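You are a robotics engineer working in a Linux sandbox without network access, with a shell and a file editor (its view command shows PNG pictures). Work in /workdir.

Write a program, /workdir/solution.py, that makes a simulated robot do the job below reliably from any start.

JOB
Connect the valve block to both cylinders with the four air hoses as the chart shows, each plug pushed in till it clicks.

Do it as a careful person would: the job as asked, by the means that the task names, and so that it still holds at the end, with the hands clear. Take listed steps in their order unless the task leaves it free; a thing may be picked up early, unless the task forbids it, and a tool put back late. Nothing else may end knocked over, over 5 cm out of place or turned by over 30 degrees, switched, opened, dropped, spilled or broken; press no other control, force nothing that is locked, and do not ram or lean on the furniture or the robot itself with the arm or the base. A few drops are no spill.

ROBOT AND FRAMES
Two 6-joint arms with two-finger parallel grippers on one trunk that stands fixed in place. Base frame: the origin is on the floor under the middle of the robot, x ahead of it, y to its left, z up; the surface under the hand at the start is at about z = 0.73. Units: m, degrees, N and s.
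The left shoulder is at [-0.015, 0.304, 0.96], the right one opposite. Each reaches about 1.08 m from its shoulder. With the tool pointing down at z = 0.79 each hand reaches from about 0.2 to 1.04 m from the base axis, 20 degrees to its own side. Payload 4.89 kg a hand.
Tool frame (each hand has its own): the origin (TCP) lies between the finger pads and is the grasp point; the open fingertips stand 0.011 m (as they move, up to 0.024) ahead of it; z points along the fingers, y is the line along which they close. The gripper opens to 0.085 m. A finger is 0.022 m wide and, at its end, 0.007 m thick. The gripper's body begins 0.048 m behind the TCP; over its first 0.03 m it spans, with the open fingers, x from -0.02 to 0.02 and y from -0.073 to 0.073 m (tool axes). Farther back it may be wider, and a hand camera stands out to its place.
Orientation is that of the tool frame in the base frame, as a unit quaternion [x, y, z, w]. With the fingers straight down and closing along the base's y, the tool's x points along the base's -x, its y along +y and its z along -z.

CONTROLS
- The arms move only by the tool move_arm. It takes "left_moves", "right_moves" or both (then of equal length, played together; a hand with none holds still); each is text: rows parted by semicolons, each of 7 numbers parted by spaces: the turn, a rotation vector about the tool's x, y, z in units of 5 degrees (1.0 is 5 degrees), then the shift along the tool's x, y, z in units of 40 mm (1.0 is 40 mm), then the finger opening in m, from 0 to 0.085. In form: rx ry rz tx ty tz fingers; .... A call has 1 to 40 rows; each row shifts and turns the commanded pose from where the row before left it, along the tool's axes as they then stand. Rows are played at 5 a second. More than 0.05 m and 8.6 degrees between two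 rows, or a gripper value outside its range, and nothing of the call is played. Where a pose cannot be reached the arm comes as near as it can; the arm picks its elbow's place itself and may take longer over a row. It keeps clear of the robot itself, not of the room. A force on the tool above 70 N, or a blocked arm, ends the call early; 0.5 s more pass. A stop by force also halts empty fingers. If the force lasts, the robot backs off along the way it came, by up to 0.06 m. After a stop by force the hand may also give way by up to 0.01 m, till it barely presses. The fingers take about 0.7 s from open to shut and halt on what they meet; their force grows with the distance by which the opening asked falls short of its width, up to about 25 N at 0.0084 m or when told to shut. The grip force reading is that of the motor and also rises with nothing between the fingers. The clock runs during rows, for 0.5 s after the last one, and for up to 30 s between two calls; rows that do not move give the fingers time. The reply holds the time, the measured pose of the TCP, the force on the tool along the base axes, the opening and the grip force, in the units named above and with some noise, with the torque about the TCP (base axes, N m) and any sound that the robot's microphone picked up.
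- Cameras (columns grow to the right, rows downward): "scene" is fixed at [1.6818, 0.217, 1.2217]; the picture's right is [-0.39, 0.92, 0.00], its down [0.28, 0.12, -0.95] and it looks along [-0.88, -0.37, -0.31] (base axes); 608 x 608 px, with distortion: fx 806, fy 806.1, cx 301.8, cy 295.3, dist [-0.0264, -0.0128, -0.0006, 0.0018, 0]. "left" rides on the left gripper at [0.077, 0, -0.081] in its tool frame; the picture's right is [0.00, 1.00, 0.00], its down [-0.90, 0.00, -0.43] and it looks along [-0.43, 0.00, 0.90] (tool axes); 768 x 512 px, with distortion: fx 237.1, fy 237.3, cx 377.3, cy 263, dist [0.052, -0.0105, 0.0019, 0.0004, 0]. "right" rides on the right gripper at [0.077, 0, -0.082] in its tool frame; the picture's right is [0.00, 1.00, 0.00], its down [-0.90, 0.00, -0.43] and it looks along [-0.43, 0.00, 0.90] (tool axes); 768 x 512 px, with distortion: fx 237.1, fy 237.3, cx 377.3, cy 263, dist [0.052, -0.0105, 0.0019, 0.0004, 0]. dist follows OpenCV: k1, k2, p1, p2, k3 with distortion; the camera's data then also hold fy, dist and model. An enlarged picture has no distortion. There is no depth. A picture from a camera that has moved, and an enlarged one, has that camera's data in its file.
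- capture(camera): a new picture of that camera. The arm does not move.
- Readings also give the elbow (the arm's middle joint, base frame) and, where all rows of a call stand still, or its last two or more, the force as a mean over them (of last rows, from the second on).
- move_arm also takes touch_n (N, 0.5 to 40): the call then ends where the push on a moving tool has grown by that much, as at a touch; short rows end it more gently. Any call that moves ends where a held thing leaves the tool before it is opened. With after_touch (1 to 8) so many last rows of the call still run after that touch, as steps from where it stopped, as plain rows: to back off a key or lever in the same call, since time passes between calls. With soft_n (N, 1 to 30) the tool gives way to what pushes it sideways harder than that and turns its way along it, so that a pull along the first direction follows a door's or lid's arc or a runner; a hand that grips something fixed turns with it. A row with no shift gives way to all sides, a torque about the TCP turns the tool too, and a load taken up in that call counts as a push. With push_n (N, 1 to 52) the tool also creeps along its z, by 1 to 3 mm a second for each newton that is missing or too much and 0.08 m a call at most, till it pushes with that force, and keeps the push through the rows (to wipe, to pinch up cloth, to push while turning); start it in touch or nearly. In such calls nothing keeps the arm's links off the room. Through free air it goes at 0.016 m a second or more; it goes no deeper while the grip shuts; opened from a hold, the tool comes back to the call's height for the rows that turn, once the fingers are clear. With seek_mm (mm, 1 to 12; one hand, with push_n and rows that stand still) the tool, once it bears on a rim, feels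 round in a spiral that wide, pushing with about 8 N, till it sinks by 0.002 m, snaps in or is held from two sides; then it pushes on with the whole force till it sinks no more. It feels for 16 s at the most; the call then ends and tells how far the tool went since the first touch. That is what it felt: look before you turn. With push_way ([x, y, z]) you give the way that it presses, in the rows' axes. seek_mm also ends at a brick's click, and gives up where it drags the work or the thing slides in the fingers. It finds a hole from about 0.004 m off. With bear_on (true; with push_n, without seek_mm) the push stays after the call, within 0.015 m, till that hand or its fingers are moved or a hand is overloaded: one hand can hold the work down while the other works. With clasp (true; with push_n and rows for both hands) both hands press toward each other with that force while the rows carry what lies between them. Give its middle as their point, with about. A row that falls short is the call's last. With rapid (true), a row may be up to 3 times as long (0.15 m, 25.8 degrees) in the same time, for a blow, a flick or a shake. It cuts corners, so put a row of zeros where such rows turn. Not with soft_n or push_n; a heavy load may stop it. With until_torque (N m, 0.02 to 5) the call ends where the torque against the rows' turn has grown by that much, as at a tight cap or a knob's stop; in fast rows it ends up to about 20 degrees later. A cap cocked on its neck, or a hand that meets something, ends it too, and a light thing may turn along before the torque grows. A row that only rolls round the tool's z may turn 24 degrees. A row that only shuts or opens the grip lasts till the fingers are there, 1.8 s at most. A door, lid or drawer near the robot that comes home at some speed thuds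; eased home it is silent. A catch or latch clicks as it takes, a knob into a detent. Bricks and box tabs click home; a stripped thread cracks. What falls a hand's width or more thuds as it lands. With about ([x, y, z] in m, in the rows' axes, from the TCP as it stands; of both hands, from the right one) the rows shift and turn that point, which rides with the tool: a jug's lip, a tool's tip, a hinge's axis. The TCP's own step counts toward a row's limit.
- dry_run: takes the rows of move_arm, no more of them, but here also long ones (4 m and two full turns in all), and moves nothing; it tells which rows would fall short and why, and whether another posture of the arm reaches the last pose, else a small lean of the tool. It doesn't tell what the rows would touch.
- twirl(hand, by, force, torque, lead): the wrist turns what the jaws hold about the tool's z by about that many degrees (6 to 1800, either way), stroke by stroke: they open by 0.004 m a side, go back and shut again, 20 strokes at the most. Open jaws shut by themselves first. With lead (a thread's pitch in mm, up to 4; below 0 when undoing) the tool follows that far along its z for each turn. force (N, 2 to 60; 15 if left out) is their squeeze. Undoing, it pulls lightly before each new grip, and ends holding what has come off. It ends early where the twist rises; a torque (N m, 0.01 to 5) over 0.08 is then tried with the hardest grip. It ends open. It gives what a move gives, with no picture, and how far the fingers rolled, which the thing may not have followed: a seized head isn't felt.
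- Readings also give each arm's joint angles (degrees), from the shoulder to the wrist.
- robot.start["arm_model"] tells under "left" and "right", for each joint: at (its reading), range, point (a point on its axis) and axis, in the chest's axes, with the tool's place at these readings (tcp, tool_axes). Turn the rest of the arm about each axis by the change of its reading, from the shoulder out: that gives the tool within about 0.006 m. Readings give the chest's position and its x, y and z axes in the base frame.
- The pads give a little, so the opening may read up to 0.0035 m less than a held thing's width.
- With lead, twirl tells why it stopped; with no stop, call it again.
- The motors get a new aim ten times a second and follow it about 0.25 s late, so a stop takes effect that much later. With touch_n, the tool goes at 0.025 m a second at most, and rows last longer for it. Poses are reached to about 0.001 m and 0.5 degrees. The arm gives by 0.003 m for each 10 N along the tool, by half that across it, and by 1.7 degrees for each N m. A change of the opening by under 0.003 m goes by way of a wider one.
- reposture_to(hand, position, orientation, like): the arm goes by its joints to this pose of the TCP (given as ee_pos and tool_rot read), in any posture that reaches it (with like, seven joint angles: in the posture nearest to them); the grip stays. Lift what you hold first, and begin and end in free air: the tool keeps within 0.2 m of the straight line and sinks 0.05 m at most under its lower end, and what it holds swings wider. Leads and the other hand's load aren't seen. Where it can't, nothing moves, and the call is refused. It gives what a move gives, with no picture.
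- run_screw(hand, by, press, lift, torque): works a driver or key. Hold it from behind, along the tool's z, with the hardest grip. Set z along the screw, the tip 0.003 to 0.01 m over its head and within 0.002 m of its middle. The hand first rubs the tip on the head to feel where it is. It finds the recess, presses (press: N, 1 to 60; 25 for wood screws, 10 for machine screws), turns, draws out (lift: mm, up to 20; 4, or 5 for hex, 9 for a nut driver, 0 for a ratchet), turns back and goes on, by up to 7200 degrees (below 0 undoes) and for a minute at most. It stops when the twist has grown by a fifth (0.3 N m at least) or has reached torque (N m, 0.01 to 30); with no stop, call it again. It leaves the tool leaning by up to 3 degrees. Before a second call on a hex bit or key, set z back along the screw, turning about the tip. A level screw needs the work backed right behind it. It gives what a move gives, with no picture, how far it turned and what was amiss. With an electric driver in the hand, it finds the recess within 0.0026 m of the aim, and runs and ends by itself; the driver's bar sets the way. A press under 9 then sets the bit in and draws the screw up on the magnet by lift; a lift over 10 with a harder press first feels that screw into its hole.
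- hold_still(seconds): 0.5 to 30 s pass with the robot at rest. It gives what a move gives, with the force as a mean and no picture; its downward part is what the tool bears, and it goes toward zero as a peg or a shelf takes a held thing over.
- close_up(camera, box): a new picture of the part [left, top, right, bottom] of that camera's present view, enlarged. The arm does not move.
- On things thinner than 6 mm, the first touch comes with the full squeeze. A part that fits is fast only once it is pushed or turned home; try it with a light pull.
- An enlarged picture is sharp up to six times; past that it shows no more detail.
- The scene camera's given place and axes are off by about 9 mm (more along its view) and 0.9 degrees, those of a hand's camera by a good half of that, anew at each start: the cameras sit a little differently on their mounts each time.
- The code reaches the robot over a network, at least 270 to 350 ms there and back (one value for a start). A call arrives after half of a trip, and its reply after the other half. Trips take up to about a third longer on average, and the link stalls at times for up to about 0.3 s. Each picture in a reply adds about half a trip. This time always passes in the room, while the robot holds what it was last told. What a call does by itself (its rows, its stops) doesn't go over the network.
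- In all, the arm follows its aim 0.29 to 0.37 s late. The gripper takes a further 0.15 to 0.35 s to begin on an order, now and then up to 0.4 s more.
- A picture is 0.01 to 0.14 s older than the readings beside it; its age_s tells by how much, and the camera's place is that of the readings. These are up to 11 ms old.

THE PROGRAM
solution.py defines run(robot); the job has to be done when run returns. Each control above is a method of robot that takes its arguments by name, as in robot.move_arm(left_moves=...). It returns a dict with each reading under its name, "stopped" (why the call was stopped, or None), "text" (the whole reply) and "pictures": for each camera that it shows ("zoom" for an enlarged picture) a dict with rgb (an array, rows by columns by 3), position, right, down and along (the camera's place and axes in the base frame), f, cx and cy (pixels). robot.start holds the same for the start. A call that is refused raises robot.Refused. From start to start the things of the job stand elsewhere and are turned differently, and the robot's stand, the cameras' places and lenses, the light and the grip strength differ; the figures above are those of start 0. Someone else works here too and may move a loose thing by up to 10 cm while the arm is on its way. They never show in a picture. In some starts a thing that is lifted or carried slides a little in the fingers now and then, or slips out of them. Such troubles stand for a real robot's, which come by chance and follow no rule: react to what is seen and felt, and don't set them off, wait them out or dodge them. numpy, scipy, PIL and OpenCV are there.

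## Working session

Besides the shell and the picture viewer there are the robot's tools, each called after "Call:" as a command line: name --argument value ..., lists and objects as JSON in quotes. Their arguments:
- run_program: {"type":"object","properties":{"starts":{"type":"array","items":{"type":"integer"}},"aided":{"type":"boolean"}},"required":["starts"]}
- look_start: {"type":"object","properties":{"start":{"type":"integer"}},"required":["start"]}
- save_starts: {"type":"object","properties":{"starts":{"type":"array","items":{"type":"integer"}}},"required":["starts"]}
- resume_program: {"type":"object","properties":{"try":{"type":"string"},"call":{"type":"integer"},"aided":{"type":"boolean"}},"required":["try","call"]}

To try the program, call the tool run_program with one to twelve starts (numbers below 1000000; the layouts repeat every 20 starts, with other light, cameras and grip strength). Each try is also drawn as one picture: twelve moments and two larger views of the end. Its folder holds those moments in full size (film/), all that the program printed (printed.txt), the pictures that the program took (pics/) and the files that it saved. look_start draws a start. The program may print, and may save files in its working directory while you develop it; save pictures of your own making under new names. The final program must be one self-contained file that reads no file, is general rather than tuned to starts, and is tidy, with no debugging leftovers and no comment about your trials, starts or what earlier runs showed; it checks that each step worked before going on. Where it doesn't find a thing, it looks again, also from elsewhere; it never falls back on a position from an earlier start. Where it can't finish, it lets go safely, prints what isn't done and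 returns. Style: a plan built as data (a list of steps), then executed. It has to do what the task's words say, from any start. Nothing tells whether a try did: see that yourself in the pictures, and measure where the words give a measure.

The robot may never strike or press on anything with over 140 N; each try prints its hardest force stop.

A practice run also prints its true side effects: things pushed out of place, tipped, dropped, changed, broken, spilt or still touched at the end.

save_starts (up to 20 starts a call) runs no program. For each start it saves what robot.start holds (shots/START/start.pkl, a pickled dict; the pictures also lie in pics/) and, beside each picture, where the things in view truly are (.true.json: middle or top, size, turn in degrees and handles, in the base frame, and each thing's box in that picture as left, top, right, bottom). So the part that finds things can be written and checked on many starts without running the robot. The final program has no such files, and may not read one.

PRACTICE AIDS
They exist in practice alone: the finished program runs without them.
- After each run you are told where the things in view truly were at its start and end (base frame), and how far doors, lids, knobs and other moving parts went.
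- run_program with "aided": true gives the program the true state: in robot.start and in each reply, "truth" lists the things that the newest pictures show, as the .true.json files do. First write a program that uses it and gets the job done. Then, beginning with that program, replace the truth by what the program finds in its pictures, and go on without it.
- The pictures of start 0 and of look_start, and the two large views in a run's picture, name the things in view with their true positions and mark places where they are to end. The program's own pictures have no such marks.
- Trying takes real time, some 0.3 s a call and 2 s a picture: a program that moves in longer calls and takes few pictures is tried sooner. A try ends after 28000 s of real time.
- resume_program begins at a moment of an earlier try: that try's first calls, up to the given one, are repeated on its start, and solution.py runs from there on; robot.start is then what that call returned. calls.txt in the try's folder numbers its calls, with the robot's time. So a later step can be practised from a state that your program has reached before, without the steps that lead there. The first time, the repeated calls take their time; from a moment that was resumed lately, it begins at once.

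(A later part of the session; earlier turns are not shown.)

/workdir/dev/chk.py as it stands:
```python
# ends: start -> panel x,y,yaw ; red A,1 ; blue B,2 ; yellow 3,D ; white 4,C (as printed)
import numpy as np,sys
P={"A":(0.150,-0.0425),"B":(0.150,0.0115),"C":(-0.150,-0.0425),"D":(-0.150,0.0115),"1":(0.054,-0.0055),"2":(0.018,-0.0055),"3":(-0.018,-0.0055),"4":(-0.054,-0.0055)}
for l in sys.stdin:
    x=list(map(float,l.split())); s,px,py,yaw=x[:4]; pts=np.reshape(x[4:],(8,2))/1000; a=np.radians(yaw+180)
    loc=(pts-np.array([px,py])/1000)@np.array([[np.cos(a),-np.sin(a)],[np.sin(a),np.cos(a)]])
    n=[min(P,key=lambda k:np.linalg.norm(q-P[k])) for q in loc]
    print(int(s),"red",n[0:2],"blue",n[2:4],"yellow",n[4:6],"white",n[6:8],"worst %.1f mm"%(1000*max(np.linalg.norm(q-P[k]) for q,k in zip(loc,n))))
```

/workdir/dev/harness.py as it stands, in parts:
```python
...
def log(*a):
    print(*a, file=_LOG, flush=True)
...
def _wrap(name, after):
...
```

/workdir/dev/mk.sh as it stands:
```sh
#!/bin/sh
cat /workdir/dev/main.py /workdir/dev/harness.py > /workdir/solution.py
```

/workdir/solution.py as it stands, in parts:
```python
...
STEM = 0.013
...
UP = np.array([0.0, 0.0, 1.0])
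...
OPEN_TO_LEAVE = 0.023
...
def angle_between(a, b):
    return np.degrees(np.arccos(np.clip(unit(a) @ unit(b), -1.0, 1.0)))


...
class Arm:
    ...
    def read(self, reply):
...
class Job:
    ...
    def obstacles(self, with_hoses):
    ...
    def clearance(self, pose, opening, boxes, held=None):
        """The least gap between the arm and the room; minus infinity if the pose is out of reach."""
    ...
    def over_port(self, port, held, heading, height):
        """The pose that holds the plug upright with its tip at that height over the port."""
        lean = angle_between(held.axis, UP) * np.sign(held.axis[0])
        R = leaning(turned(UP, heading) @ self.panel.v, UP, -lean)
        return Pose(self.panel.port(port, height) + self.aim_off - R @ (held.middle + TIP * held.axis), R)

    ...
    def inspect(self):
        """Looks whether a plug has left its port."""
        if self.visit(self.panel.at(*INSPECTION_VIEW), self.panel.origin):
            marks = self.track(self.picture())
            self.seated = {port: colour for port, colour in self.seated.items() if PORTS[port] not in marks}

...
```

View /workdir/runs/026_start2003/film.png

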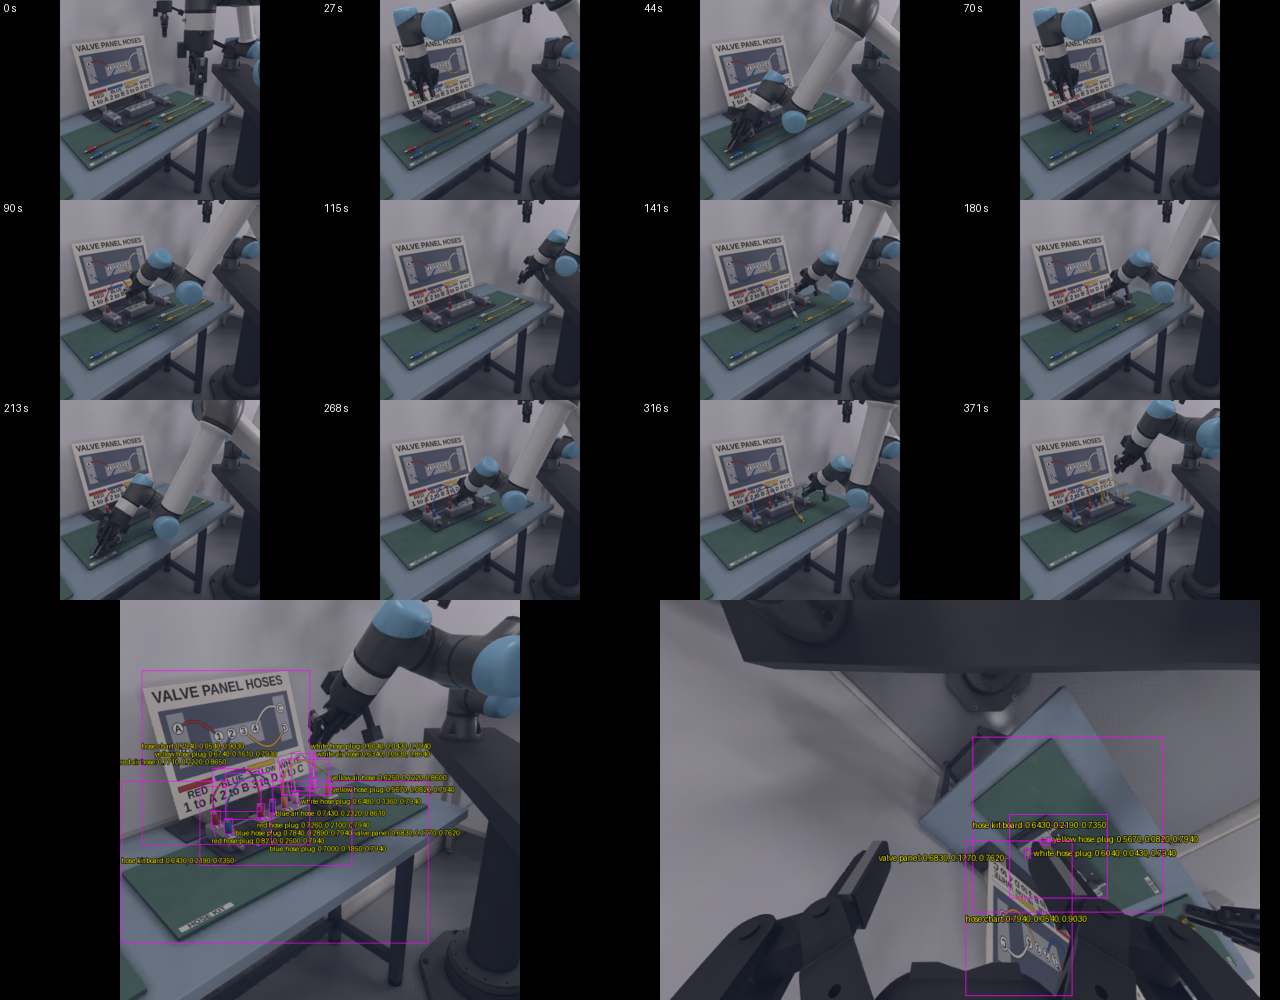

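Call:
run_program --starts '[48312,70453,135794,262635,391476,507317,648158,773999,819240,904565,356781,987602]'

```text
start 48312: the program ran to its end; ended at 387 s after 176 calls; force stops 0; side effects: none; picture: runs/027_start48312/film.png
truly, at the start (base frame, m): red air hose middle [0.763, 0.389, 0.744]; red hose plug middle [0.863, 0.481, 0.747], turned 157.0 degrees; red hose plug middle [0.664, 0.298, 0.747], turned -60.0 degrees; blue air hose middle [0.733, 0.423, 0.744]; blue hose plug middle [0.833, 0.514, 0.747], turned -58.0 degrees; blue hose plug middle [0.633, 0.331, 0.747], turned 171.0 degrees; yellow air hose middle [0.468, 0.179, 0.744]; yellow hose plug middle [0.567, 0.271, 0.747], turned -178.0 degrees; yellow hose plug middle [0.368, 0.088, 0.747], turned -58.0 degrees; white air hose middle [0.498, 0.146, 0.744]; white hose plug middle [0.598, 0.238, 0.747], turned -52.0 degrees; white hose plug middle [0.398, 0.055, 0.747], turned 147.0 degrees; hose chart middle [0.828, 0.07, 0.903], turned -135.0 degrees; valve panel middle [0.702, 0.19, 0.762], turned -137.0 degrees; hose kit board middle [0.663, 0.232, 0.735], turned -137.0 degrees
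truly, at the end (base frame, m): red air hose middle [0.791, 0.233, 0.865]; red hose plug middle [0.842, 0.26, 0.794], turned -48.0 degrees; red hose plug middle [0.746, 0.222, 0.794], turned 61.0 degrees; blue air hose middle [0.763, 0.244, 0.861]; blue hose plug middle [0.805, 0.3, 0.794], turned -49.0 degrees; blue hose plug middle [0.719, 0.198, 0.794], turned 92.0 degrees; yellow air hose middle [0.644, 0.136, 0.86]; yellow hose plug middle [0.693, 0.173, 0.794], turned -2.0 degrees; yellow hose plug middle [0.584, 0.097, 0.794], turned 134.0 degrees; white air hose middle [0.653, 0.106, 0.864]; white hose plug middle [0.666, 0.149, 0.794], turned 9.0 degrees; white hose plug middle [0.62, 0.057, 0.794], turned 135.0 degrees; hose kit board middle [0.663, 0.232, 0.735], turned -137.0 degrees; valve panel middle [0.703, 0.189, 0.762], turned -137.0 degrees; hose chart middle [0.828, 0.07, 0.903], turned -135.0 degrees
All four hoses are connected.

start 70453: the program ran to its end; ended at 383 s after 176 calls; force stops 0; side effects: none; picture: runs/027_start70453/film.png
truly, at the start (base frame, m): red air hose middle [0.739, 0.4, 0.744]; red hose plug middle [0.832, 0.5, 0.747], turned 161.0 degrees; red hose plug middle [0.647, 0.301, 0.747], turned -55.0 degrees; blue air hose middle [0.707, 0.431, 0.744]; blue hose plug middle [0.799, 0.53, 0.747], turned -54.0 degrees; blue hose plug middle [0.614, 0.332, 0.747], turned 175.0 degrees; yellow air hose middle [0.461, 0.167, 0.744]; yellow hose plug middle [0.554, 0.267, 0.747], turned -173.0 degrees; yellow hose plug middle [0.369, 0.068, 0.747], turned -54.0 degrees; white air hose middle [0.494, 0.137, 0.744]; white hose plug middle [0.587, 0.236, 0.747], turned -48.0 degrees; white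 hose plug middle [0.402, 0.038, 0.747], turned 152.0 degrees; hose chart middle [0.826, 0.103, 0.903], turned -135.0 degrees; valve panel middle [0.694, 0.196, 0.762], turned -133.0 degrees; hose kit board middle [0.652, 0.236, 0.735], turned -133.0 degrees
truly, at the end (base frame, m): red air hose middle [0.78, 0.247, 0.865]; red hose plug middle [0.828, 0.278, 0.794], turned -45.0 degrees; red hose plug middle [0.735, 0.233, 0.794], turned 78.0 degrees; blue air hose middle [0.751, 0.256, 0.861]; blue hose plug middle [0.788, 0.314, 0.794], turned -45.0 degrees; blue hose plug middle [0.711, 0.206, 0.794], turned 92.0 degrees; yellow air hose middle [0.641, 0.138, 0.86]; yellow hose plug middle [0.686, 0.18, 0.794], turned 1.0 degrees; yellow hose plug middle [0.584, 0.095, 0.794], turned 138.0 degrees; white air hose middle [0.652, 0.109, 0.864]; white hose plug middle [0.662, 0.154, 0.794], turned 10.0 degrees; white hose plug middle [0.623, 0.058, 0.794], turned 139.0 degrees; hose kit board middle [0.652, 0.236, 0.735], turned -133.0 degrees; valve panel middle [0.695, 0.196, 0.762], turned -133.0 degrees; hose chart middle [0.826, 0.103, 0.903], turned -135.0 degrees
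All four hoses are connected.

start 135794: the program ran to its end; ended at 384 s after 176 calls; force stops 0; side effects: none; picture: runs/027_start135794/film.png
truly, at the start (base frame, m): red air hose middle [0.764, 0.4, 0.744]; red hose plug middle [0.867, 0.489, 0.747], turned 155.0 degrees; red hose plug middle [0.662, 0.312, 0.747], turned -61.0 degrees; blue air hose middle [0.735, 0.434, 0.744]; blue hose plug middle [0.837, 0.523, 0.747], turned -60.0 degrees; blue hose plug middle [0.632, 0.346, 0.747], turned 169.0 degrees; yellow air hose middle [0.463, 0.199, 0.744]; yellow hose plug middle [0.565, 0.287, 0.747], turned -180.0 degrees; yellow hose plug middle [0.36, 0.11, 0.747], turned -60.0 degrees; white air hose middle [0.492, 0.165, 0.744]; white hose plug middle [0.594, 0.253, 0.747], turned -54.0 degrees; white hose plug middle [0.39, 0.076, 0.747], turned 145.0 degrees; hose chart middle [0.795, 0.042, 0.903], turned -134.0 degrees; valve panel middle [0.697, 0.202, 0.762], turned -139.0 degrees; hose kit board middle [0.659, 0.246, 0.735], turned -139.0 degrees
truly, at the end (base frame, m): red air hose middle [0.787, 0.243, 0.865]; red hose plug middle [0.839, 0.269, 0.794], turned -49.0 degrees; red hose plug middle [0.742, 0.234, 0.794], turned 59.0 degrees; blue air hose middle [0.76, 0.255, 0.861]; blue hose plug middle [0.803, 0.31, 0.794], turned -52.0 degrees; blue hose plug middle [0.715, 0.21, 0.794], turned 87.0 degrees; yellow air hose middle [0.638, 0.15, 0.861]; yellow hose plug middle [0.687, 0.187, 0.793], turned -5.0 degrees; yellow hose plug middle [0.577, 0.113, 0.794], turned 133.0 degrees; white air hose middle [0.645, 0.12, 0.864]; white hose plug middle [0.66, 0.163, 0.794], turned 6.0 degrees; white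 hose plug middle [0.612, 0.072, 0.794], turned 133.0 degrees; hose kit board middle [0.66, 0.246, 0.735], turned -139.0 degrees; valve panel middle [0.698, 0.202, 0.762], turned -139.0 degrees; hose chart middle [0.795, 0.042, 0.903], turned -134.0 degrees
All four hoses are connected.

start 262635: the program ran to its end; ended at 383 s after 176 calls; force stops 0; side effects: none; picture: runs/027_start262635/film.png
truly, at the start (base frame, m): red air hose middle [0.857, 0.411, 0.744]; red hose plug middle [0.954, 0.505, 0.747], turned 158.0 degrees; red hose plug middle [0.759, 0.317, 0.747], turned -58.0 degrees; blue air hose middle [0.826, 0.443, 0.744]; blue hose plug middle [0.923, 0.537, 0.747], turned -57.0 degrees; blue hose plug middle [0.728, 0.35, 0.747], turned 172.0 degrees; yellow air hose middle [0.566, 0.194, 0.744]; yellow hose plug middle [0.663, 0.288, 0.747], turned -177.0 degrees; yellow hose plug middle [0.468, 0.101, 0.747], turned -57.0 degrees; white air hose middle [0.597, 0.162, 0.744]; white hose plug middle [0.694, 0.256, 0.747], turned -51.0 degrees; white hose plug middle [0.499, 0.068, 0.747], turned 148.0 degrees; hose chart middle [0.882, 0.065, 0.903], turned -133.0 degrees; valve panel middle [0.8, 0.21, 0.762], turned -136.0 degrees
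truly, at the end (base frame, m): red air hose middle [0.888, 0.255, 0.865]; red hose plug middle [0.938, 0.283, 0.794], turned -49.0 degrees; red hose plug middle [0.843, 0.244, 0.794], turned 69.0 degrees; blue air hose middle [0.859, 0.266, 0.861]; blue hose plug middle [0.9, 0.322, 0.794], turned -47.0 degrees; blue hose plug middle [0.817, 0.219, 0.794], turned 87.0 degrees; yellow air hose middle [0.743, 0.155, 0.861]; yellow hose plug middle [0.791, 0.194, 0.794], turned -1.0 degrees; yellow hose plug middle [0.684, 0.115, 0.794], turned 135.0 degrees; white air hose middle [0.751, 0.124, 0.865]; white hose plug middle [0.765, 0.169, 0.794], turned 8.0 degrees; white hose plug middle [0.721, 0.076, 0.794], turned 135.0 degrees; hose kit board middle [0.76, 0.252, 0.735], turned -136.0 degrees; valve panel middle [0.8, 0.21, 0.762], turned -136.0 degrees; hose chart middle [0.882, 0.065, 0.903], turned -133.0 degrees
All four hoses are connected.

start 391476: the program ran to its end; ended at 373 s after 176 calls; force stops 0; side effects: none; picture: runs/027_start391476/film.png
truly, at the start (base frame, m): red air hose middle [0.723, 0.338, 0.744]; red hose plug middle [0.82, 0.433, 0.747], turned 159.0 degrees; red hose plug middle [0.626, 0.244, 0.747], turned -58.0 degrees; blue air hose middle [0.691, 0.37, 0.744]; blue hose plug middle [0.788, 0.465, 0.747], turned -56.0 degrees; blue hose plug middle [0.594, 0.276, 0.747], turned 172.0 degrees; yellow air hose middle [0.434, 0.119, 0.744]; yellow hose plug middle [0.531, 0.213, 0.747], turned -176.0 degrees; yellow hose plug middle [0.337, 0.024, 0.747], turned -56.0 degrees; white air hose middle [0.466, 0.086, 0.744]; white hose plug middle [0.562, 0.181, 0.747], turned -51.0 degrees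; white hose plug middle [0.369, -0.008, 0.747], turned 149.0 degrees; hose chart middle [0.803, 0.06, 0.903], turned -135.0 degrees; valve panel middle [0.668, 0.137, 0.762], turned -136.0 degrees; hose kit board middle [0.628, 0.178, 0.735], turned -136.0 degrees
truly, at the end (base frame, m): red air hose middle [0.756, 0.183, 0.865]; red hose plug middle [0.805, 0.212, 0.794], turned -47.0 degrees; red hose plug middle [0.711, 0.171, 0.794], turned 79.0 degrees; blue air hose middle [0.727, 0.193, 0.861]; blue hose plug middle [0.767, 0.25, 0.794], turned -47.0 degrees; blue hose plug middle [0.685, 0.146, 0.794], turned 91.0 degrees; yellow air hose middle [0.612, 0.081, 0.861]; yellow hose plug middle [0.659, 0.12, 0.794], turned -1.0 degrees; yellow hose plug middle [0.553, 0.04, 0.794], turned 135.0 degrees; white air hose middle [0.621, 0.051, 0.864]; white hose plug middle [0.633, 0.095, 0.794], turned 8.0 degrees; white hose plug middle [0.591, 0.001, 0.794], turned 135.0 degrees; hose kit board middle [0.628, 0.178, 0.735], turned -136.0 degrees; valve panel middle [0.668, 0.137, 0.762], turned -136.0 degrees; hose chart middle [0.803, 0.06, 0.903], turned -135.0 degrees
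All four hoses are connected.

start 507317: the program ran to its end; ended at 364 s after 176 calls; force stops 0; side effects: none; picture: runs/027_start507317/film.png
truly, at the start (base frame, m): red air hose middle [0.745, 0.421, 0.744]; red hose plug middle [0.834, 0.523, 0.747], turned 163.0 degrees; red hose plug middle [0.656, 0.319, 0.747], turned -53.0 degrees; blue air hose middle [0.712, 0.45, 0.744]; blue hose plug middle [0.801, 0.552, 0.747], turned -52.0 degrees; blue hose plug middle [0.622, 0.348, 0.747], turned 177.0 degrees; yellow air hose middle [0.475, 0.179, 0.744]; yellow hose plug middle [0.564, 0.281, 0.747], turned -172.0 degrees; yellow hose plug middle [0.386, 0.077, 0.747], turned -52.0 degrees; white air hose middle [0.509, 0.149, 0.744]; white hose plug middle [0.598, 0.251, 0.747], turned -46.0 degrees; white hose plug middle [0.42, 0.047, 0.747], turned 154.0 degrees; hose chart middle [0.803, 0.06, 0.903], turned -135.0 degrees; valve panel middle [0.707, 0.215, 0.762], turned -131.0 degrees; hose kit board middle [0.663, 0.253, 0.735], turned -131.0 degrees
truly, at the end (base frame, m): red air hose middle [0.791, 0.268, 0.865]; red hose plug middle [0.838, 0.301, 0.794], turned -42.0 degrees; red hose plug middle [0.747, 0.253, 0.794], turned 89.0 degrees; blue air hose middle [0.762, 0.276, 0.861]; blue hose plug middle [0.797, 0.336, 0.794], turned -43.0 degrees; blue hose plug middle [0.723, 0.226, 0.794], turned 95.0 degrees; yellow air hose middle [0.656, 0.155, 0.861]; yellow hose plug middle [0.699, 0.198, 0.794], turned 4.0 degrees; yellow hose plug middle [0.6, 0.11, 0.794], turned 140.0 degrees; white air hose middle [0.667, 0.127, 0.864]; white hose plug middle [0.676, 0.171, 0.793], turned 16.0 degrees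; white hose plug middle [0.641, 0.074, 0.794], turned 140.0 degrees; hose kit board middle [0.663, 0.253, 0.735], turned -131.0 degrees; valve panel middle [0.707, 0.215, 0.762], turned -131.0 degrees; hose chart middle [0.803, 0.06, 0.903], turned -135.0 degrees
All four hoses are connected.

start 648158: the program ran to its end; ended at 378 s after 176 calls; force stops 0; side effects: none; picture: runs/027_start648158/film.png
truly, at the start (base frame, m): red air hose middle [0.773, 0.387, 0.744]; red hose plug middle [0.869, 0.483, 0.747], turned 159.0 degrees; red hose plug middle [0.677, 0.291, 0.747], turned -57.0 degrees; blue air hose middle [0.741, 0.419, 0.744]; blue hose plug middle [0.837, 0.515, 0.747], turned -56.0 degrees; blue hose plug middle [0.645, 0.323, 0.747], turned 173.0 degrees; yellow air hose middle [0.487, 0.165, 0.744]; yellow hose plug middle [0.582, 0.26, 0.747], turned -176.0 degrees; yellow hose plug middle [0.391, 0.069, 0.747], turned -56.0 degrees; white air hose middle [0.518, 0.133, 0.744]; white hose plug middle [0.614, 0.229, 0.747], turned -50.0 degrees; white hose plug middle [0.422, 0.037, 0.747], turned 150.0 degrees; hose chart middle [0.8, 0.056, 0.903], turned -134.0 degrees; valve panel middle [0.721, 0.185, 0.762], turned -135.0 degrees; hose kit board middle [0.68, 0.226, 0.735], turned -135.0 degrees
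truly, at the end (base frame, m): red air hose middle [0.807, 0.232, 0.865]; red hose plug middle [0.857, 0.261, 0.794], turned -46.0 degrees; red hose plug middle [0.762, 0.22, 0.794], turned 72.0 degrees; blue air hose middle [0.778, 0.243, 0.861]; blue hose plug middle [0.818, 0.3, 0.794], turned -46.0 degrees; blue hose plug middle [0.737, 0.194, 0.794], turned 89.0 degrees; yellow air hose middle [0.663, 0.13, 0.861]; yellow hose plug middle [0.711, 0.169, 0.794], turned 2.0 degrees; yellow hose plug middle [0.606, 0.087, 0.794], turned 136.0 degrees; white air hose middle [0.674, 0.099, 0.864]; white hose plug middle [0.686, 0.144, 0.794], turned 4.0 degrees; white hose plug middle [0.644, 0.049, 0.794], turned 137.0 degrees; hose kit board middle [0.68, 0.226, 0.735], turned -135.0 degrees; valve panel middle [0.721, 0.185, 0.762], turned -135.0 degrees; hose chart middle [0.8, 0.056, 0.903], turned -134.0 degrees
All four hoses are connected.

start 773999: the program ran to its end; ended at 387 s after 176 calls; force stops 0; side effects: none; picture: runs/027_start773999/film.png
truly, at the start (base frame, m): red air hose middle [0.788, 0.415, 0.744]; red hose plug middle [0.888, 0.506, 0.747], turned 157.0 degrees; red hose plug middle [0.688, 0.324, 0.747], turned -60.0 degrees; blue air hose middle [0.758, 0.448, 0.744]; blue hose plug middle [0.858, 0.539, 0.747], turned -58.0 degrees; blue hose plug middle [0.657, 0.357, 0.747], turned 170.0 degrees; yellow air hose middle [0.491, 0.206, 0.744]; yellow hose plug middle [0.591, 0.297, 0.747], turned -178.0 degrees; yellow hose plug middle [0.391, 0.114, 0.747], turned -58.0 degrees; white air hose middle [0.522, 0.172, 0.744]; white hose plug middle [0.622, 0.264, 0.747], turned -53.0 degrees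; white hose plug middle [0.421, 0.081, 0.747], turned 147.0 degrees; hose chart middle [0.865, 0.113, 0.903], turned -136.0 degrees; valve panel middle [0.726, 0.215, 0.762], turned -138.0 degrees; hose kit board middle [0.687, 0.258, 0.735], turned -138.0 degrees
truly, at the end (base frame, m): red air hose middle [0.816, 0.258, 0.865]; red hose plug middle [0.866, 0.285, 0.794], turned -50.0 degrees; red hose plug middle [0.77, 0.248, 0.794], turned 83.0 degrees; blue air hose middle [0.787, 0.269, 0.861]; blue hose plug middle [0.83, 0.325, 0.794], turned -47.0 degrees; blue hose plug middle [0.743, 0.224, 0.794], turned 87.0 degrees; yellow air hose middle [0.668, 0.16, 0.861]; yellow hose plug middle [0.717, 0.199, 0.794], turned 10.0 degrees; yellow hose plug middle [0.608, 0.123, 0.793], turned 132.0 degrees; white air hose middle [0.677, 0.132, 0.864]; white hose plug middle [0.69, 0.175, 0.794], turned 10.0 degrees; white hose plug middle [0.644, 0.083, 0.794], turned 131.0 degrees; hose kit board middle [0.687, 0.258, 0.735], turned -138.0 degrees; valve panel middle [0.727, 0.215, 0.762], turned -138.0 degrees; hose chart middle [0.865, 0.113, 0.903], turned -136.0 degrees
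All four hoses are connected.

start 819240: the program ran to its end; ended at 413 s after 185 calls; force stops 0; side effects: none; picture: runs/027_start819240/film.png
truly, at the start (base frame, m): red air hose middle [0.825, -0.243, 0.744]; red hose plug middle [0.961, -0.238, 0.747], turned 116.0 degrees; red hose plug middle [0.69, -0.248, 0.747], turned -100.0 degrees; blue air hose middle [0.824, -0.198, 0.744]; blue hose plug middle [0.959, -0.193, 0.747], turned -99.0 degrees; blue hose plug middle [0.688, -0.203, 0.747], turned 130.0 degrees; yellow air hose middle [0.464, -0.211, 0.744]; yellow hose plug middle [0.599, -0.206, 0.747], turned 142.0 degrees; yellow hose plug middle [0.328, -0.216, 0.747], turned -99.0 degrees; white air hose middle [0.465, -0.256, 0.744]; white hose plug middle [0.601, -0.251, 0.747], turned -93.0 degrees; white hose plug middle [0.33, -0.261, 0.747], turned 107.0 degrees; hose chart middle [0.604, -0.535, 0.903], turned 180.0 degrees; valve panel middle [0.649, -0.356, 0.762], turned -178.0 degrees; hose kit board middle [0.647, -0.298, 0.735], turned -178.0 degrees
truly, at the end (base frame, m): red air hose middle [0.775, -0.359, 0.849]; red hose plug middle [0.801, -0.392, 0.794], turned -87.0 degrees; red hose plug middle [0.704, -0.359, 0.794], turned -177.0 degrees; blue air hose middle [0.746, -0.332, 0.832]; blue hose plug middle [0.799, -0.338, 0.794], turned -89.0 degrees; blue hose plug middle [0.668, -0.36, 0.794], turned 139.0 degrees; yellow air hose middle [0.57, -0.358, 0.861]; yellow hose plug middle [0.632, -0.362, 0.794], turned -43.0 degrees; yellow hose plug middle [0.499, -0.349, 0.794], turned 92.0 degrees; white air hose middle [0.557, -0.387, 0.864]; white hose plug middle [0.596, -0.363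, 0.794], turned -41.0 degrees; white hose plug middle [0.501, -0.403, 0.794], turned 94.0 degrees; hose kit board middle [0.647, -0.298, 0.735], turned -178.0 degrees; valve panel middle [0.65, -0.356, 0.762], turned -178.0 degrees; hose chart middle [0.604, -0.535, 0.903], turned 180.0 degrees
The red plug for port 1: the plug is no longer where it was.
All four hoses are connected.

start 904565: the program ran to its end; ended at 446 s after 197 calls; force stops 0; side effects: none; picture: runs/027_start904565/film.png
truly, at the start (base frame, m): red air hose middle [0.821, -0.241, 0.744]; red hose plug middle [0.956, -0.238, 0.747], turned 116.0 degrees; red hose plug middle [0.686, -0.244, 0.747], turned -101.0 degrees; blue air hose middle [0.82, -0.196, 0.744]; blue hose plug middle [0.955, -0.193, 0.747], turned -99.0 degrees; blue hose plug middle [0.684, -0.199, 0.747], turned 129.0 degrees; yellow air hose middle [0.46, -0.204, 0.744]; yellow hose plug middle [0.596, -0.201, 0.747], turned 141.0 degrees; yellow hose plug middle [0.325, -0.208, 0.747], turned -99.0 degrees; white air hose middle [0.461, -0.249, 0.744]; white hose plug middle [0.597, -0.246, 0.747], turned -94.0 degrees; white hose plug middle [0.326, -0.253, 0.747], turned 106.0 degrees; hose chart middle [0.589, -0.515, 0.903], turned -178.0 degrees; valve panel middle [0.644, -0.351, 0.762], turned -179.0 degrees; hose kit board middle [0.642, -0.293, 0.735], turned -179.0 degrees
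truly, at the end (base frame, m): red air hose middle [0.771, -0.357, 0.841]; red hose plug middle [0.795, -0.389, 0.794], turned -87.0 degrees; red hose plug middle [0.698, -0.355, 0.794], turned 137.0 degrees; blue air hose middle [0.741, -0.328, 0.833]; blue hose plug middle [0.794, -0.335, 0.794], turned -89.0 degrees; blue hose plug middle [0.663, -0.356, 0.794], turned 139.0 degrees; yellow air hose middle [0.564, -0.353, 0.861]; yellow hose plug middle [0.626, -0.356, 0.794], turned -38.0 degrees; yellow hose plug middle [0.494, -0.343, 0.794], turned 91.0 degrees; white air hose middle [0.552, -0.38, 0.864]; white hose plug middle [0.59, -0.357, 0.794], turned -30.0 degrees; white hose plug middle [0.495, -0.396, 0.794], turned 92.0 degrees; hose kit board middle [0.642, -0.293, 0.735], turned -179.0 degrees; valve panel middle [0.644, -0.351, 0.762], turned -179.0 degrees; hose chart middle [0.589, -0.515, 0.903], turned -178.0 degrees
The yellow plug for port 3: the port cannot be reached.
All four hoses are connected.

start 356781: the program ran to its end; ended at 369 s after 176 calls; force stops 0; side effects: none; picture: runs/027_start356781/film.png
truly, at the start (base frame, m): red air hose middle [0.75, 0.402, 0.744]; red hose plug middle [0.844, 0.499, 0.747], turned 160.0 degrees; red hose plug middle [0.655, 0.305, 0.747], turned -56.0 degrees; blue air hose middle [0.718, 0.433, 0.744]; blue hose plug middle [0.812, 0.53, 0.747], turned -55.0 degrees; blue hose plug middle [0.623, 0.336, 0.747], turned 174.0 degrees; yellow air hose middle [0.466, 0.175, 0.744]; yellow hose plug middle [0.561, 0.272, 0.747], turned -175.0 degrees; yellow hose plug middle [0.372, 0.078, 0.747], turned -55.0 degrees; white air hose middle [0.498, 0.144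, 0.744]; white hose plug middle [0.593, 0.241, 0.747], turned -49.0 degrees; white hose plug middle [0.404, 0.047, 0.747], turned 150.0 degrees; hose chart middle [0.816, 0.078, 0.903], turned -136.0 degrees; valve panel middle [0.7, 0.199, 0.762], turned -134.0 degrees; hose kit board middle [0.658, 0.239, 0.735], turned -134.0 degrees
truly, at the end (base frame, m): red air hose middle [0.786, 0.247, 0.865]; red hose plug middle [0.835, 0.277, 0.794], turned -46.0 degrees; red hose plug middle [0.741, 0.234, 0.794], turned 85.0 degrees; blue air hose middle [0.757, 0.256, 0.861]; blue hose plug middle [0.796, 0.314, 0.794], turned -46.0 degrees; blue hose plug middle [0.716, 0.208, 0.794], turned 91.0 degrees; yellow air hose middle [0.645, 0.141, 0.861]; yellow hose plug middle [0.691, 0.182, 0.794], turned 1.0 degrees; yellow hose plug middle [0.587, 0.099, 0.794], turned 137.0 degrees; white air hose middle [0.655, 0.112, 0.864]; white hose plug middle [0.666, 0.157, 0.794], turned 16.0 degrees; white hose plug middle [0.625, 0.062, 0.794], turned 136.0 degrees; hose kit board middle [0.658, 0.239, 0.735], turned -134.0 degrees; valve panel middle [0.7, 0.199, 0.762], turned -134.0 degrees; hose chart middle [0.816, 0.078, 0.903], turned -136.0 degrees
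All four hoses are connected.

start 987602: the program ran to its end; ended at 360 s after 176 calls; force stops 0; side effects: none; picture: runs/027_start987602/film.png
truly, at the start (base frame, m): red air hose middle [0.718, 0.397, 0.744]; red hose plug middle [0.808, 0.498, 0.747], turned 163.0 degrees; red hose plug middle [0.629, 0.295, 0.747], turned -53.0 degrees; blue air hose middle [0.685, 0.426, 0.744]; blue hose plug middle [0.774, 0.528, 0.747], turned -52.0 degrees; blue hose plug middle [0.595, 0.324, 0.747], turned 177.0 degrees; yellow air hose middle [0.447, 0.155, 0.744]; yellow hose plug middle [0.537, 0.257, 0.747], turned -172.0 degrees; yellow hose plug middle [0.358, 0.053, 0.747], turned -52.0 degrees; white air hose middle [0.481, 0.126, 0.744]; white hose plug middle [0.57, 0.228, 0.747], turned -46.0 degrees; white hose plug middle [0.392, 0.024, 0.747], turned 153.0 degrees; hose chart middle [0.82, 0.083, 0.903], turned -134.0 degrees; valve panel middle [0.68, 0.191, 0.762], turned -131.0 degrees; hose kit board middle [0.636, 0.229, 0.735], turned -131.0 degrees
truly, at the end (base frame, m): red air hose middle [0.763, 0.244, 0.865]; red hose plug middle [0.81, 0.276, 0.794], turned -42.0 degrees; red hose plug middle [0.719, 0.229, 0.794], turned 76.0 degrees; blue air hose middle [0.734, 0.253, 0.861]; blue hose plug middle [0.77, 0.312, 0.794], turned -41.0 degrees; blue hose plug middle [0.695, 0.202, 0.794], turned 94.0 degrees; yellow air hose middle [0.629, 0.13, 0.861]; yellow hose plug middle [0.672, 0.174, 0.794], turned 48.0 degrees; yellow hose plug middle [0.572, 0.086, 0.794], turned 140.0 degrees; white air hose middle [0.639, 0.102, 0.864]; white hose plug middle [0.648, 0.147, 0.793], turned 20.0 degrees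; white hose plug middle [0.613, 0.051, 0.794], turned 141.0 degrees; hose kit board middle [0.636, 0.229, 0.735], turned -131.0 degrees; valve panel middle [0.68, 0.191, 0.762], turned -131.0 degrees; hose chart middle [0.82, 0.083, 0.903], turned -134.0 degrees
All four hoses are connected.
```

```bash
cd /workdir; python3 dev/chk.py <<'E'
48312 703 189 -137 842 260 746 222 805 300 719 198 693 173 584 97 666 149 620 57
70453 695 196 -133 828 278 735 233 788 314 711 206 686 180 584 95 662 154 623 58
135794 698 202 -139 839 269 742 234 803 310 715 210 687 187 577 113 660 163 612 72
262635 800 210 -136 938 283 843 244 900 322 817 219 791 194 684 115 765 169 721 76
391476 668 137 -136 805 212 711 171 767 250 685 146 659 120 553 40 633 95 591 1
507317 707 215 -131 838 301 747 253 797 336 723 226 699 198 600 110 676 171 641 74
648158 721 185 -135 857 261 762 220 818 300 737 194 711 169 606 87 686 144 644 49
773999 727 215 -138 866 285 770 248 830 325 743 224 717 199 608 123 690 175 644 83
819240 650 -356 -178 801 -392 704 -359 799 -338 668 -360 632 -362 499 -349 596 -363 501 -403
904565 644 -351 -179 795 -389 698 -355 794 -335 663 -356 626 -356 494 -343 590 -357 495 -396
356781 700 199 -134 835 277 741 234 796 314 716 208 691 182 587 99 666 157 625 62
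987602 680 191 -131 810 276 719 229 770 312 695 202 672 174 572 86 648 147 613 51
E
sed -n 28,62p runs/027_start819240/calls.txt | tr '\n' ';'; echo; ls runs/027_start819240/pics | grep png | sed -n 10,30p | tr '\n' ' '; echo; sed -n 148,197p runs/027_start904565/calls.txt | tr '\n' ';'; ls runs/027_start904565/pics | grep png | tail -18 | tr '\n' ' '; cat dev/m.py
```

```text
48312 red ['A', '1'] blue ['B', '2'] yellow ['3', 'D'] white ['4', 'C'] worst 2.7 mm
70453 red ['A', '1'] blue ['B', '2'] yellow ['3', 'D'] white ['4', 'C'] worst 1.5 mm
135794 red ['A', '1'] blue ['B', '2'] yellow ['3', 'D'] white ['4', 'C'] worst 1.4 mm
262635 red ['A', '1'] blue ['B', '2'] yellow ['3', 'D'] white ['4', 'C'] worst 1.0 mm
391476 red ['A', '1'] blue ['B', '2'] yellow ['3', 'D'] white ['4', 'C'] worst 1.8 mm
507317 red ['A', '1'] blue ['B', '2'] yellow ['3', 'D'] white ['4', 'C'] worst 1.0 mm
648158 red ['A', '1'] blue ['B', '2'] yellow ['3', 'D'] white ['4', 'C'] worst 1.3 mm
773999 red ['A', '1'] blue ['B', '2'] yellow ['3', 'D'] white ['4', 'C'] worst 1.5 mm
819240 red ['A', '1'] blue ['B', '2'] yellow ['3', 'D'] white ['4', 'C'] worst 1.4 mm
904565 red ['A', '1'] blue ['B', '2'] yellow ['3', 'D'] white ['4', 'C'] worst 1.9 mm
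356781 red ['A', '1'] blue ['B', '2'] yellow ['3', 'D'] white ['4', 'C'] worst 1.4 mm
987602 red ['A', '1'] blue ['B', '2'] yellow ['3', 'D'] white ['4', 'C'] worst 1.4 mm
28 75.2 s move_arm;29 77.7 s move_arm;30 79.3 s move_arm;31 80.9 s move_arm;32 83.3 s move_arm;33 83.7 s capture;34 86.4 s move_arm;35 86.8 s capture;36 88.5 s close_up;37 91.9 s move_arm;38 92.3 s close_up;39 95.8 s move_arm;40 96.1 s close_up;41 98.7 s move_arm;42 99.1 s capture;43 101.6 s move_arm;44 102.0 s capture;45 103.6 s close_up;46 107.2 s move_arm;47 107.7 s close_up;48 111.5 s move_arm;49 111.9 s close_up;50 115.9 s move_arm;51 117.8 s move_arm;52 119.3 s move_arm;53 122.5 s move_arm;54 122.8 s capture;55 125.1 s move_arm;56 129.8 s move_arm;57 132.0 s move_arm;58 134.5 s move_arm;59 136.7 s move_arm;60 138.5 s move_arm;61 141.0 s move_arm;62 141.4 s capture;
019_right.png 020_zoom.png 023_zoom.png 026_zoom.png 033_right.png 044_right.png 047_right.png 048_zoom.png 051_zoom.png 053_zoom.png 056_right.png 058_right.png 059_zoom.png 062_zoom.png 064_zoom.png 071_right.png 081_right.png 084_right.png 085_zoom.png 087_zoom.png 090_zoom.png 
148 342.9 s move_arm;149 347.3 s move_arm;150 349.5 s move_arm;151 351.9 s move_arm;152 353.5 s move_arm;153 355.2 s move_arm;154 357.2 s move_arm;155 357.6 s capture;156 360.0 s move_arm;157 360.4 s capture;158 362.0 s close_up;159 366.2 s move_arm;160 366.6 s close_up;161 372.1 s move_arm;162 372.5 s close_up;163 376.8 s move_arm;164 377.2 s close_up;165 382.3 s move_arm;166 384.1 s move_arm;167 385.8 s move_arm;168 388.0 s move_arm;169 390.3 s move_arm;170 394.6 s move_arm;171 396.2 s move_arm;172 397.8 s move_arm;173 400.5 s move_arm;174 400.9 s capture;175 403.3 s move_arm;176 403.6 s capture;177 405.1 s close_up;178 409.4 s move_arm;179 409.8 s close_up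;180 413.6 s move_arm;181 414.1 s close_up;182 417.8 s move_arm;183 419.4 s move_arm;184 421.0 s move_arm;185 424.0 s move_arm;186 424.5 s capture;187 426.8 s move_arm;188 431.2 s move_arm;189 433.4 s move_arm;190 435.9 s move_arm;191 437.6 s move_arm;192 439.3 s move_arm;193 441.4 s move_arm;194 441.8 s capture;195 443.6 s move_arm;196 443.9 s capture;197 446.3 s move_arm;170_zoom.png 173_zoom.png 175_zoom.png 181_right.png 189_right.png 192_right.png 193_zoom.png 195_zoom.png 197_zoom.png 199_zoom.png 210_right.png 213_right.png 214_zoom.png 216_zoom.png 218_zoom.png 223_right.png 232_right.png 234_right.png import sys, cv2, numpy as np, glob, os
# usage: m.py out ncols scale files...
out,n,k=sys.argv[1],int(sys.argv[2]),float(sys.argv[3])
ims=[]
for f in sys.argv[4:]:
    im=cv2.imread(f); im=cv2.resize(im,None,fx=k,fy=k,interpolation=cv2.INTER_AREA if k<1 else cv2.INTER_CUBIC)
    cv2.putText(im,os.path.basename(f)[:-4],(4,14),0,0.45,(0,255,255),1); ims.append(im)
H=max(i.shape[0] for i in ims); W=max(i.shape[1] for i in ims)
ims=[cv2.copyMakeBorder(i,0,H-i.shape[0],0,W-i.shape[1],0) for i in ims]
while len(ims)%n: ims.append(np.zeros_like(ims[0]))
cv2.imwrite(out,np.vstack([np.hstack(ims[i:i+n]) for i in range(0,len(ims),n)]))
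```

```bash
cd /workdir; p=runs/027_start819240/pics; q=runs/027_start904565/pics; python3 dev/m.py /tmp/a.png 4 0.5 $p/047_right.png $p/048_zoom.png $p/051_zoom.png $p/053_zoom.png $p/058_right.png $p/059_zoom.png $p/062_zoom.png $p/064_zoom.png $q/193_zoom.png $q/195_zoom.png $q/197_zoom.png $q/199_zoom.png $q/213_right.png $q/214_zoom.png $q/216_zoom.png $q/218_zoom.png
```

```text
(no output)
```

View /tmp/a.png

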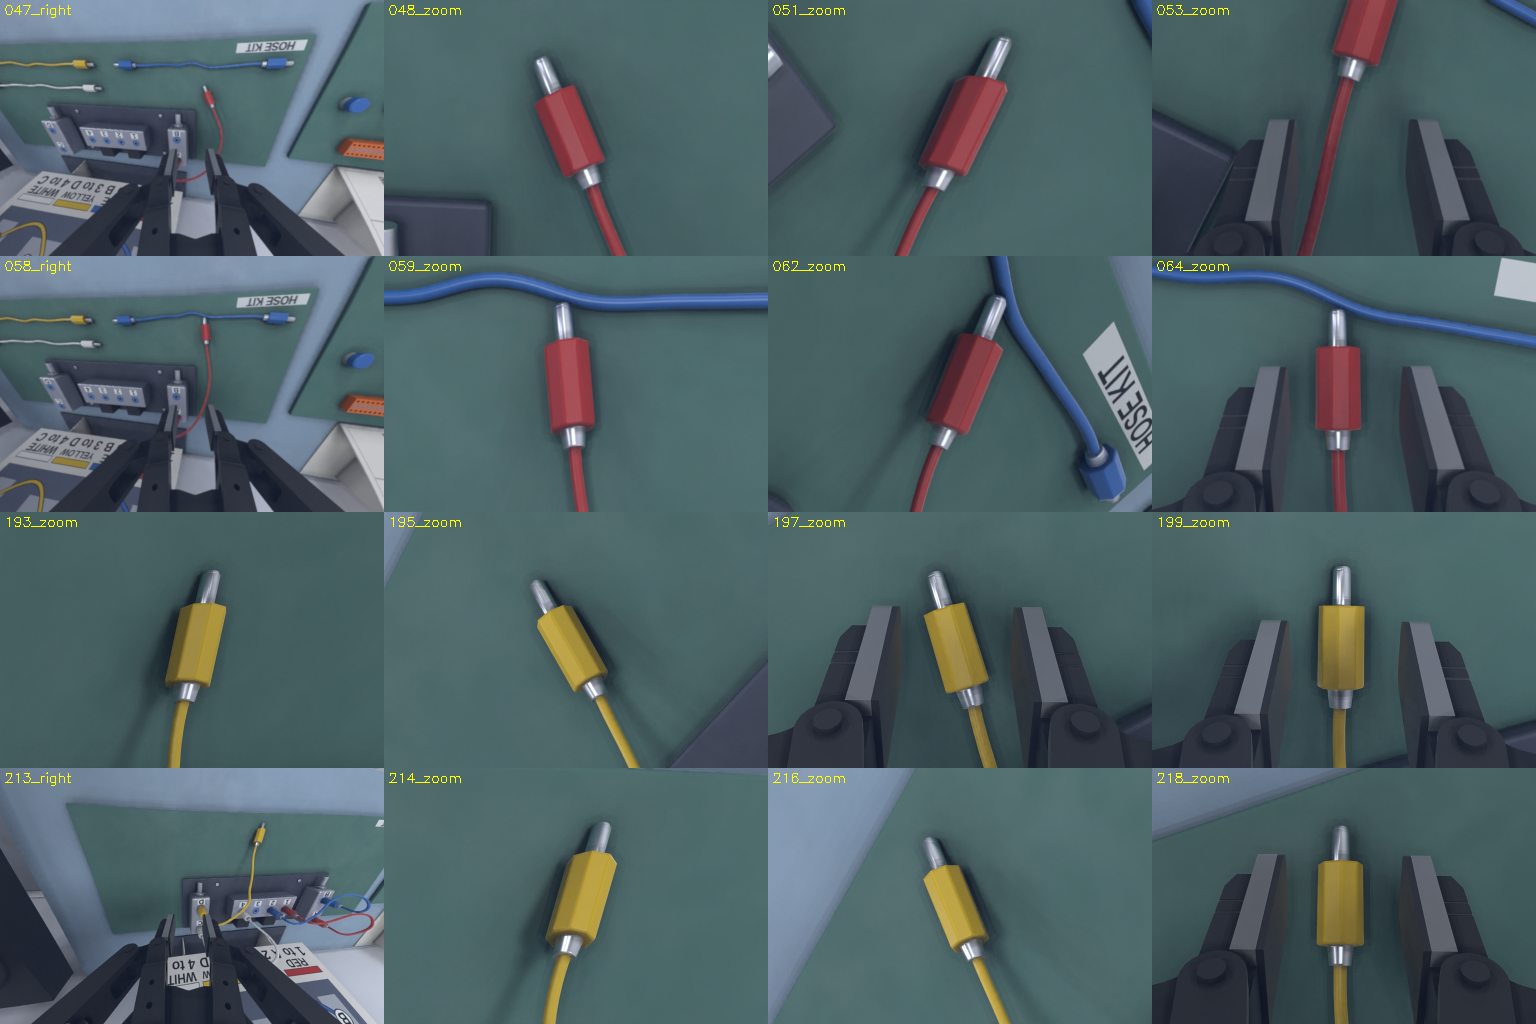

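```bash
cd /workdir; cat >> dev/harness.py <<'E'
def _ph(j, r, port, held):
    import inspect
    who = inspect.stack()[2].function
    if who == "hover" or r is not None:
        b = j.obstacles(with_hoses=False)
        log("  #%d heading" % j.robot.n, who, port, r, "lean %.1f" % angle_between(held.axis, UP), held.middle * 1000, [tuple(round(1000 * float(max(-0.099, j.clearance(j.over_port(port, held, h, z), OPEN_TO_LEAVE, b))), 1) for z in (-STEM + 0.003, 0.025)) for h in (0, 15, -15, 30, -30)])
_wrap("port_heading", _ph)
E
sh dev/mk.sh; python3 -c "import ast;ast.parse(open('solution.py').read())"
```

```text
(no output)
```

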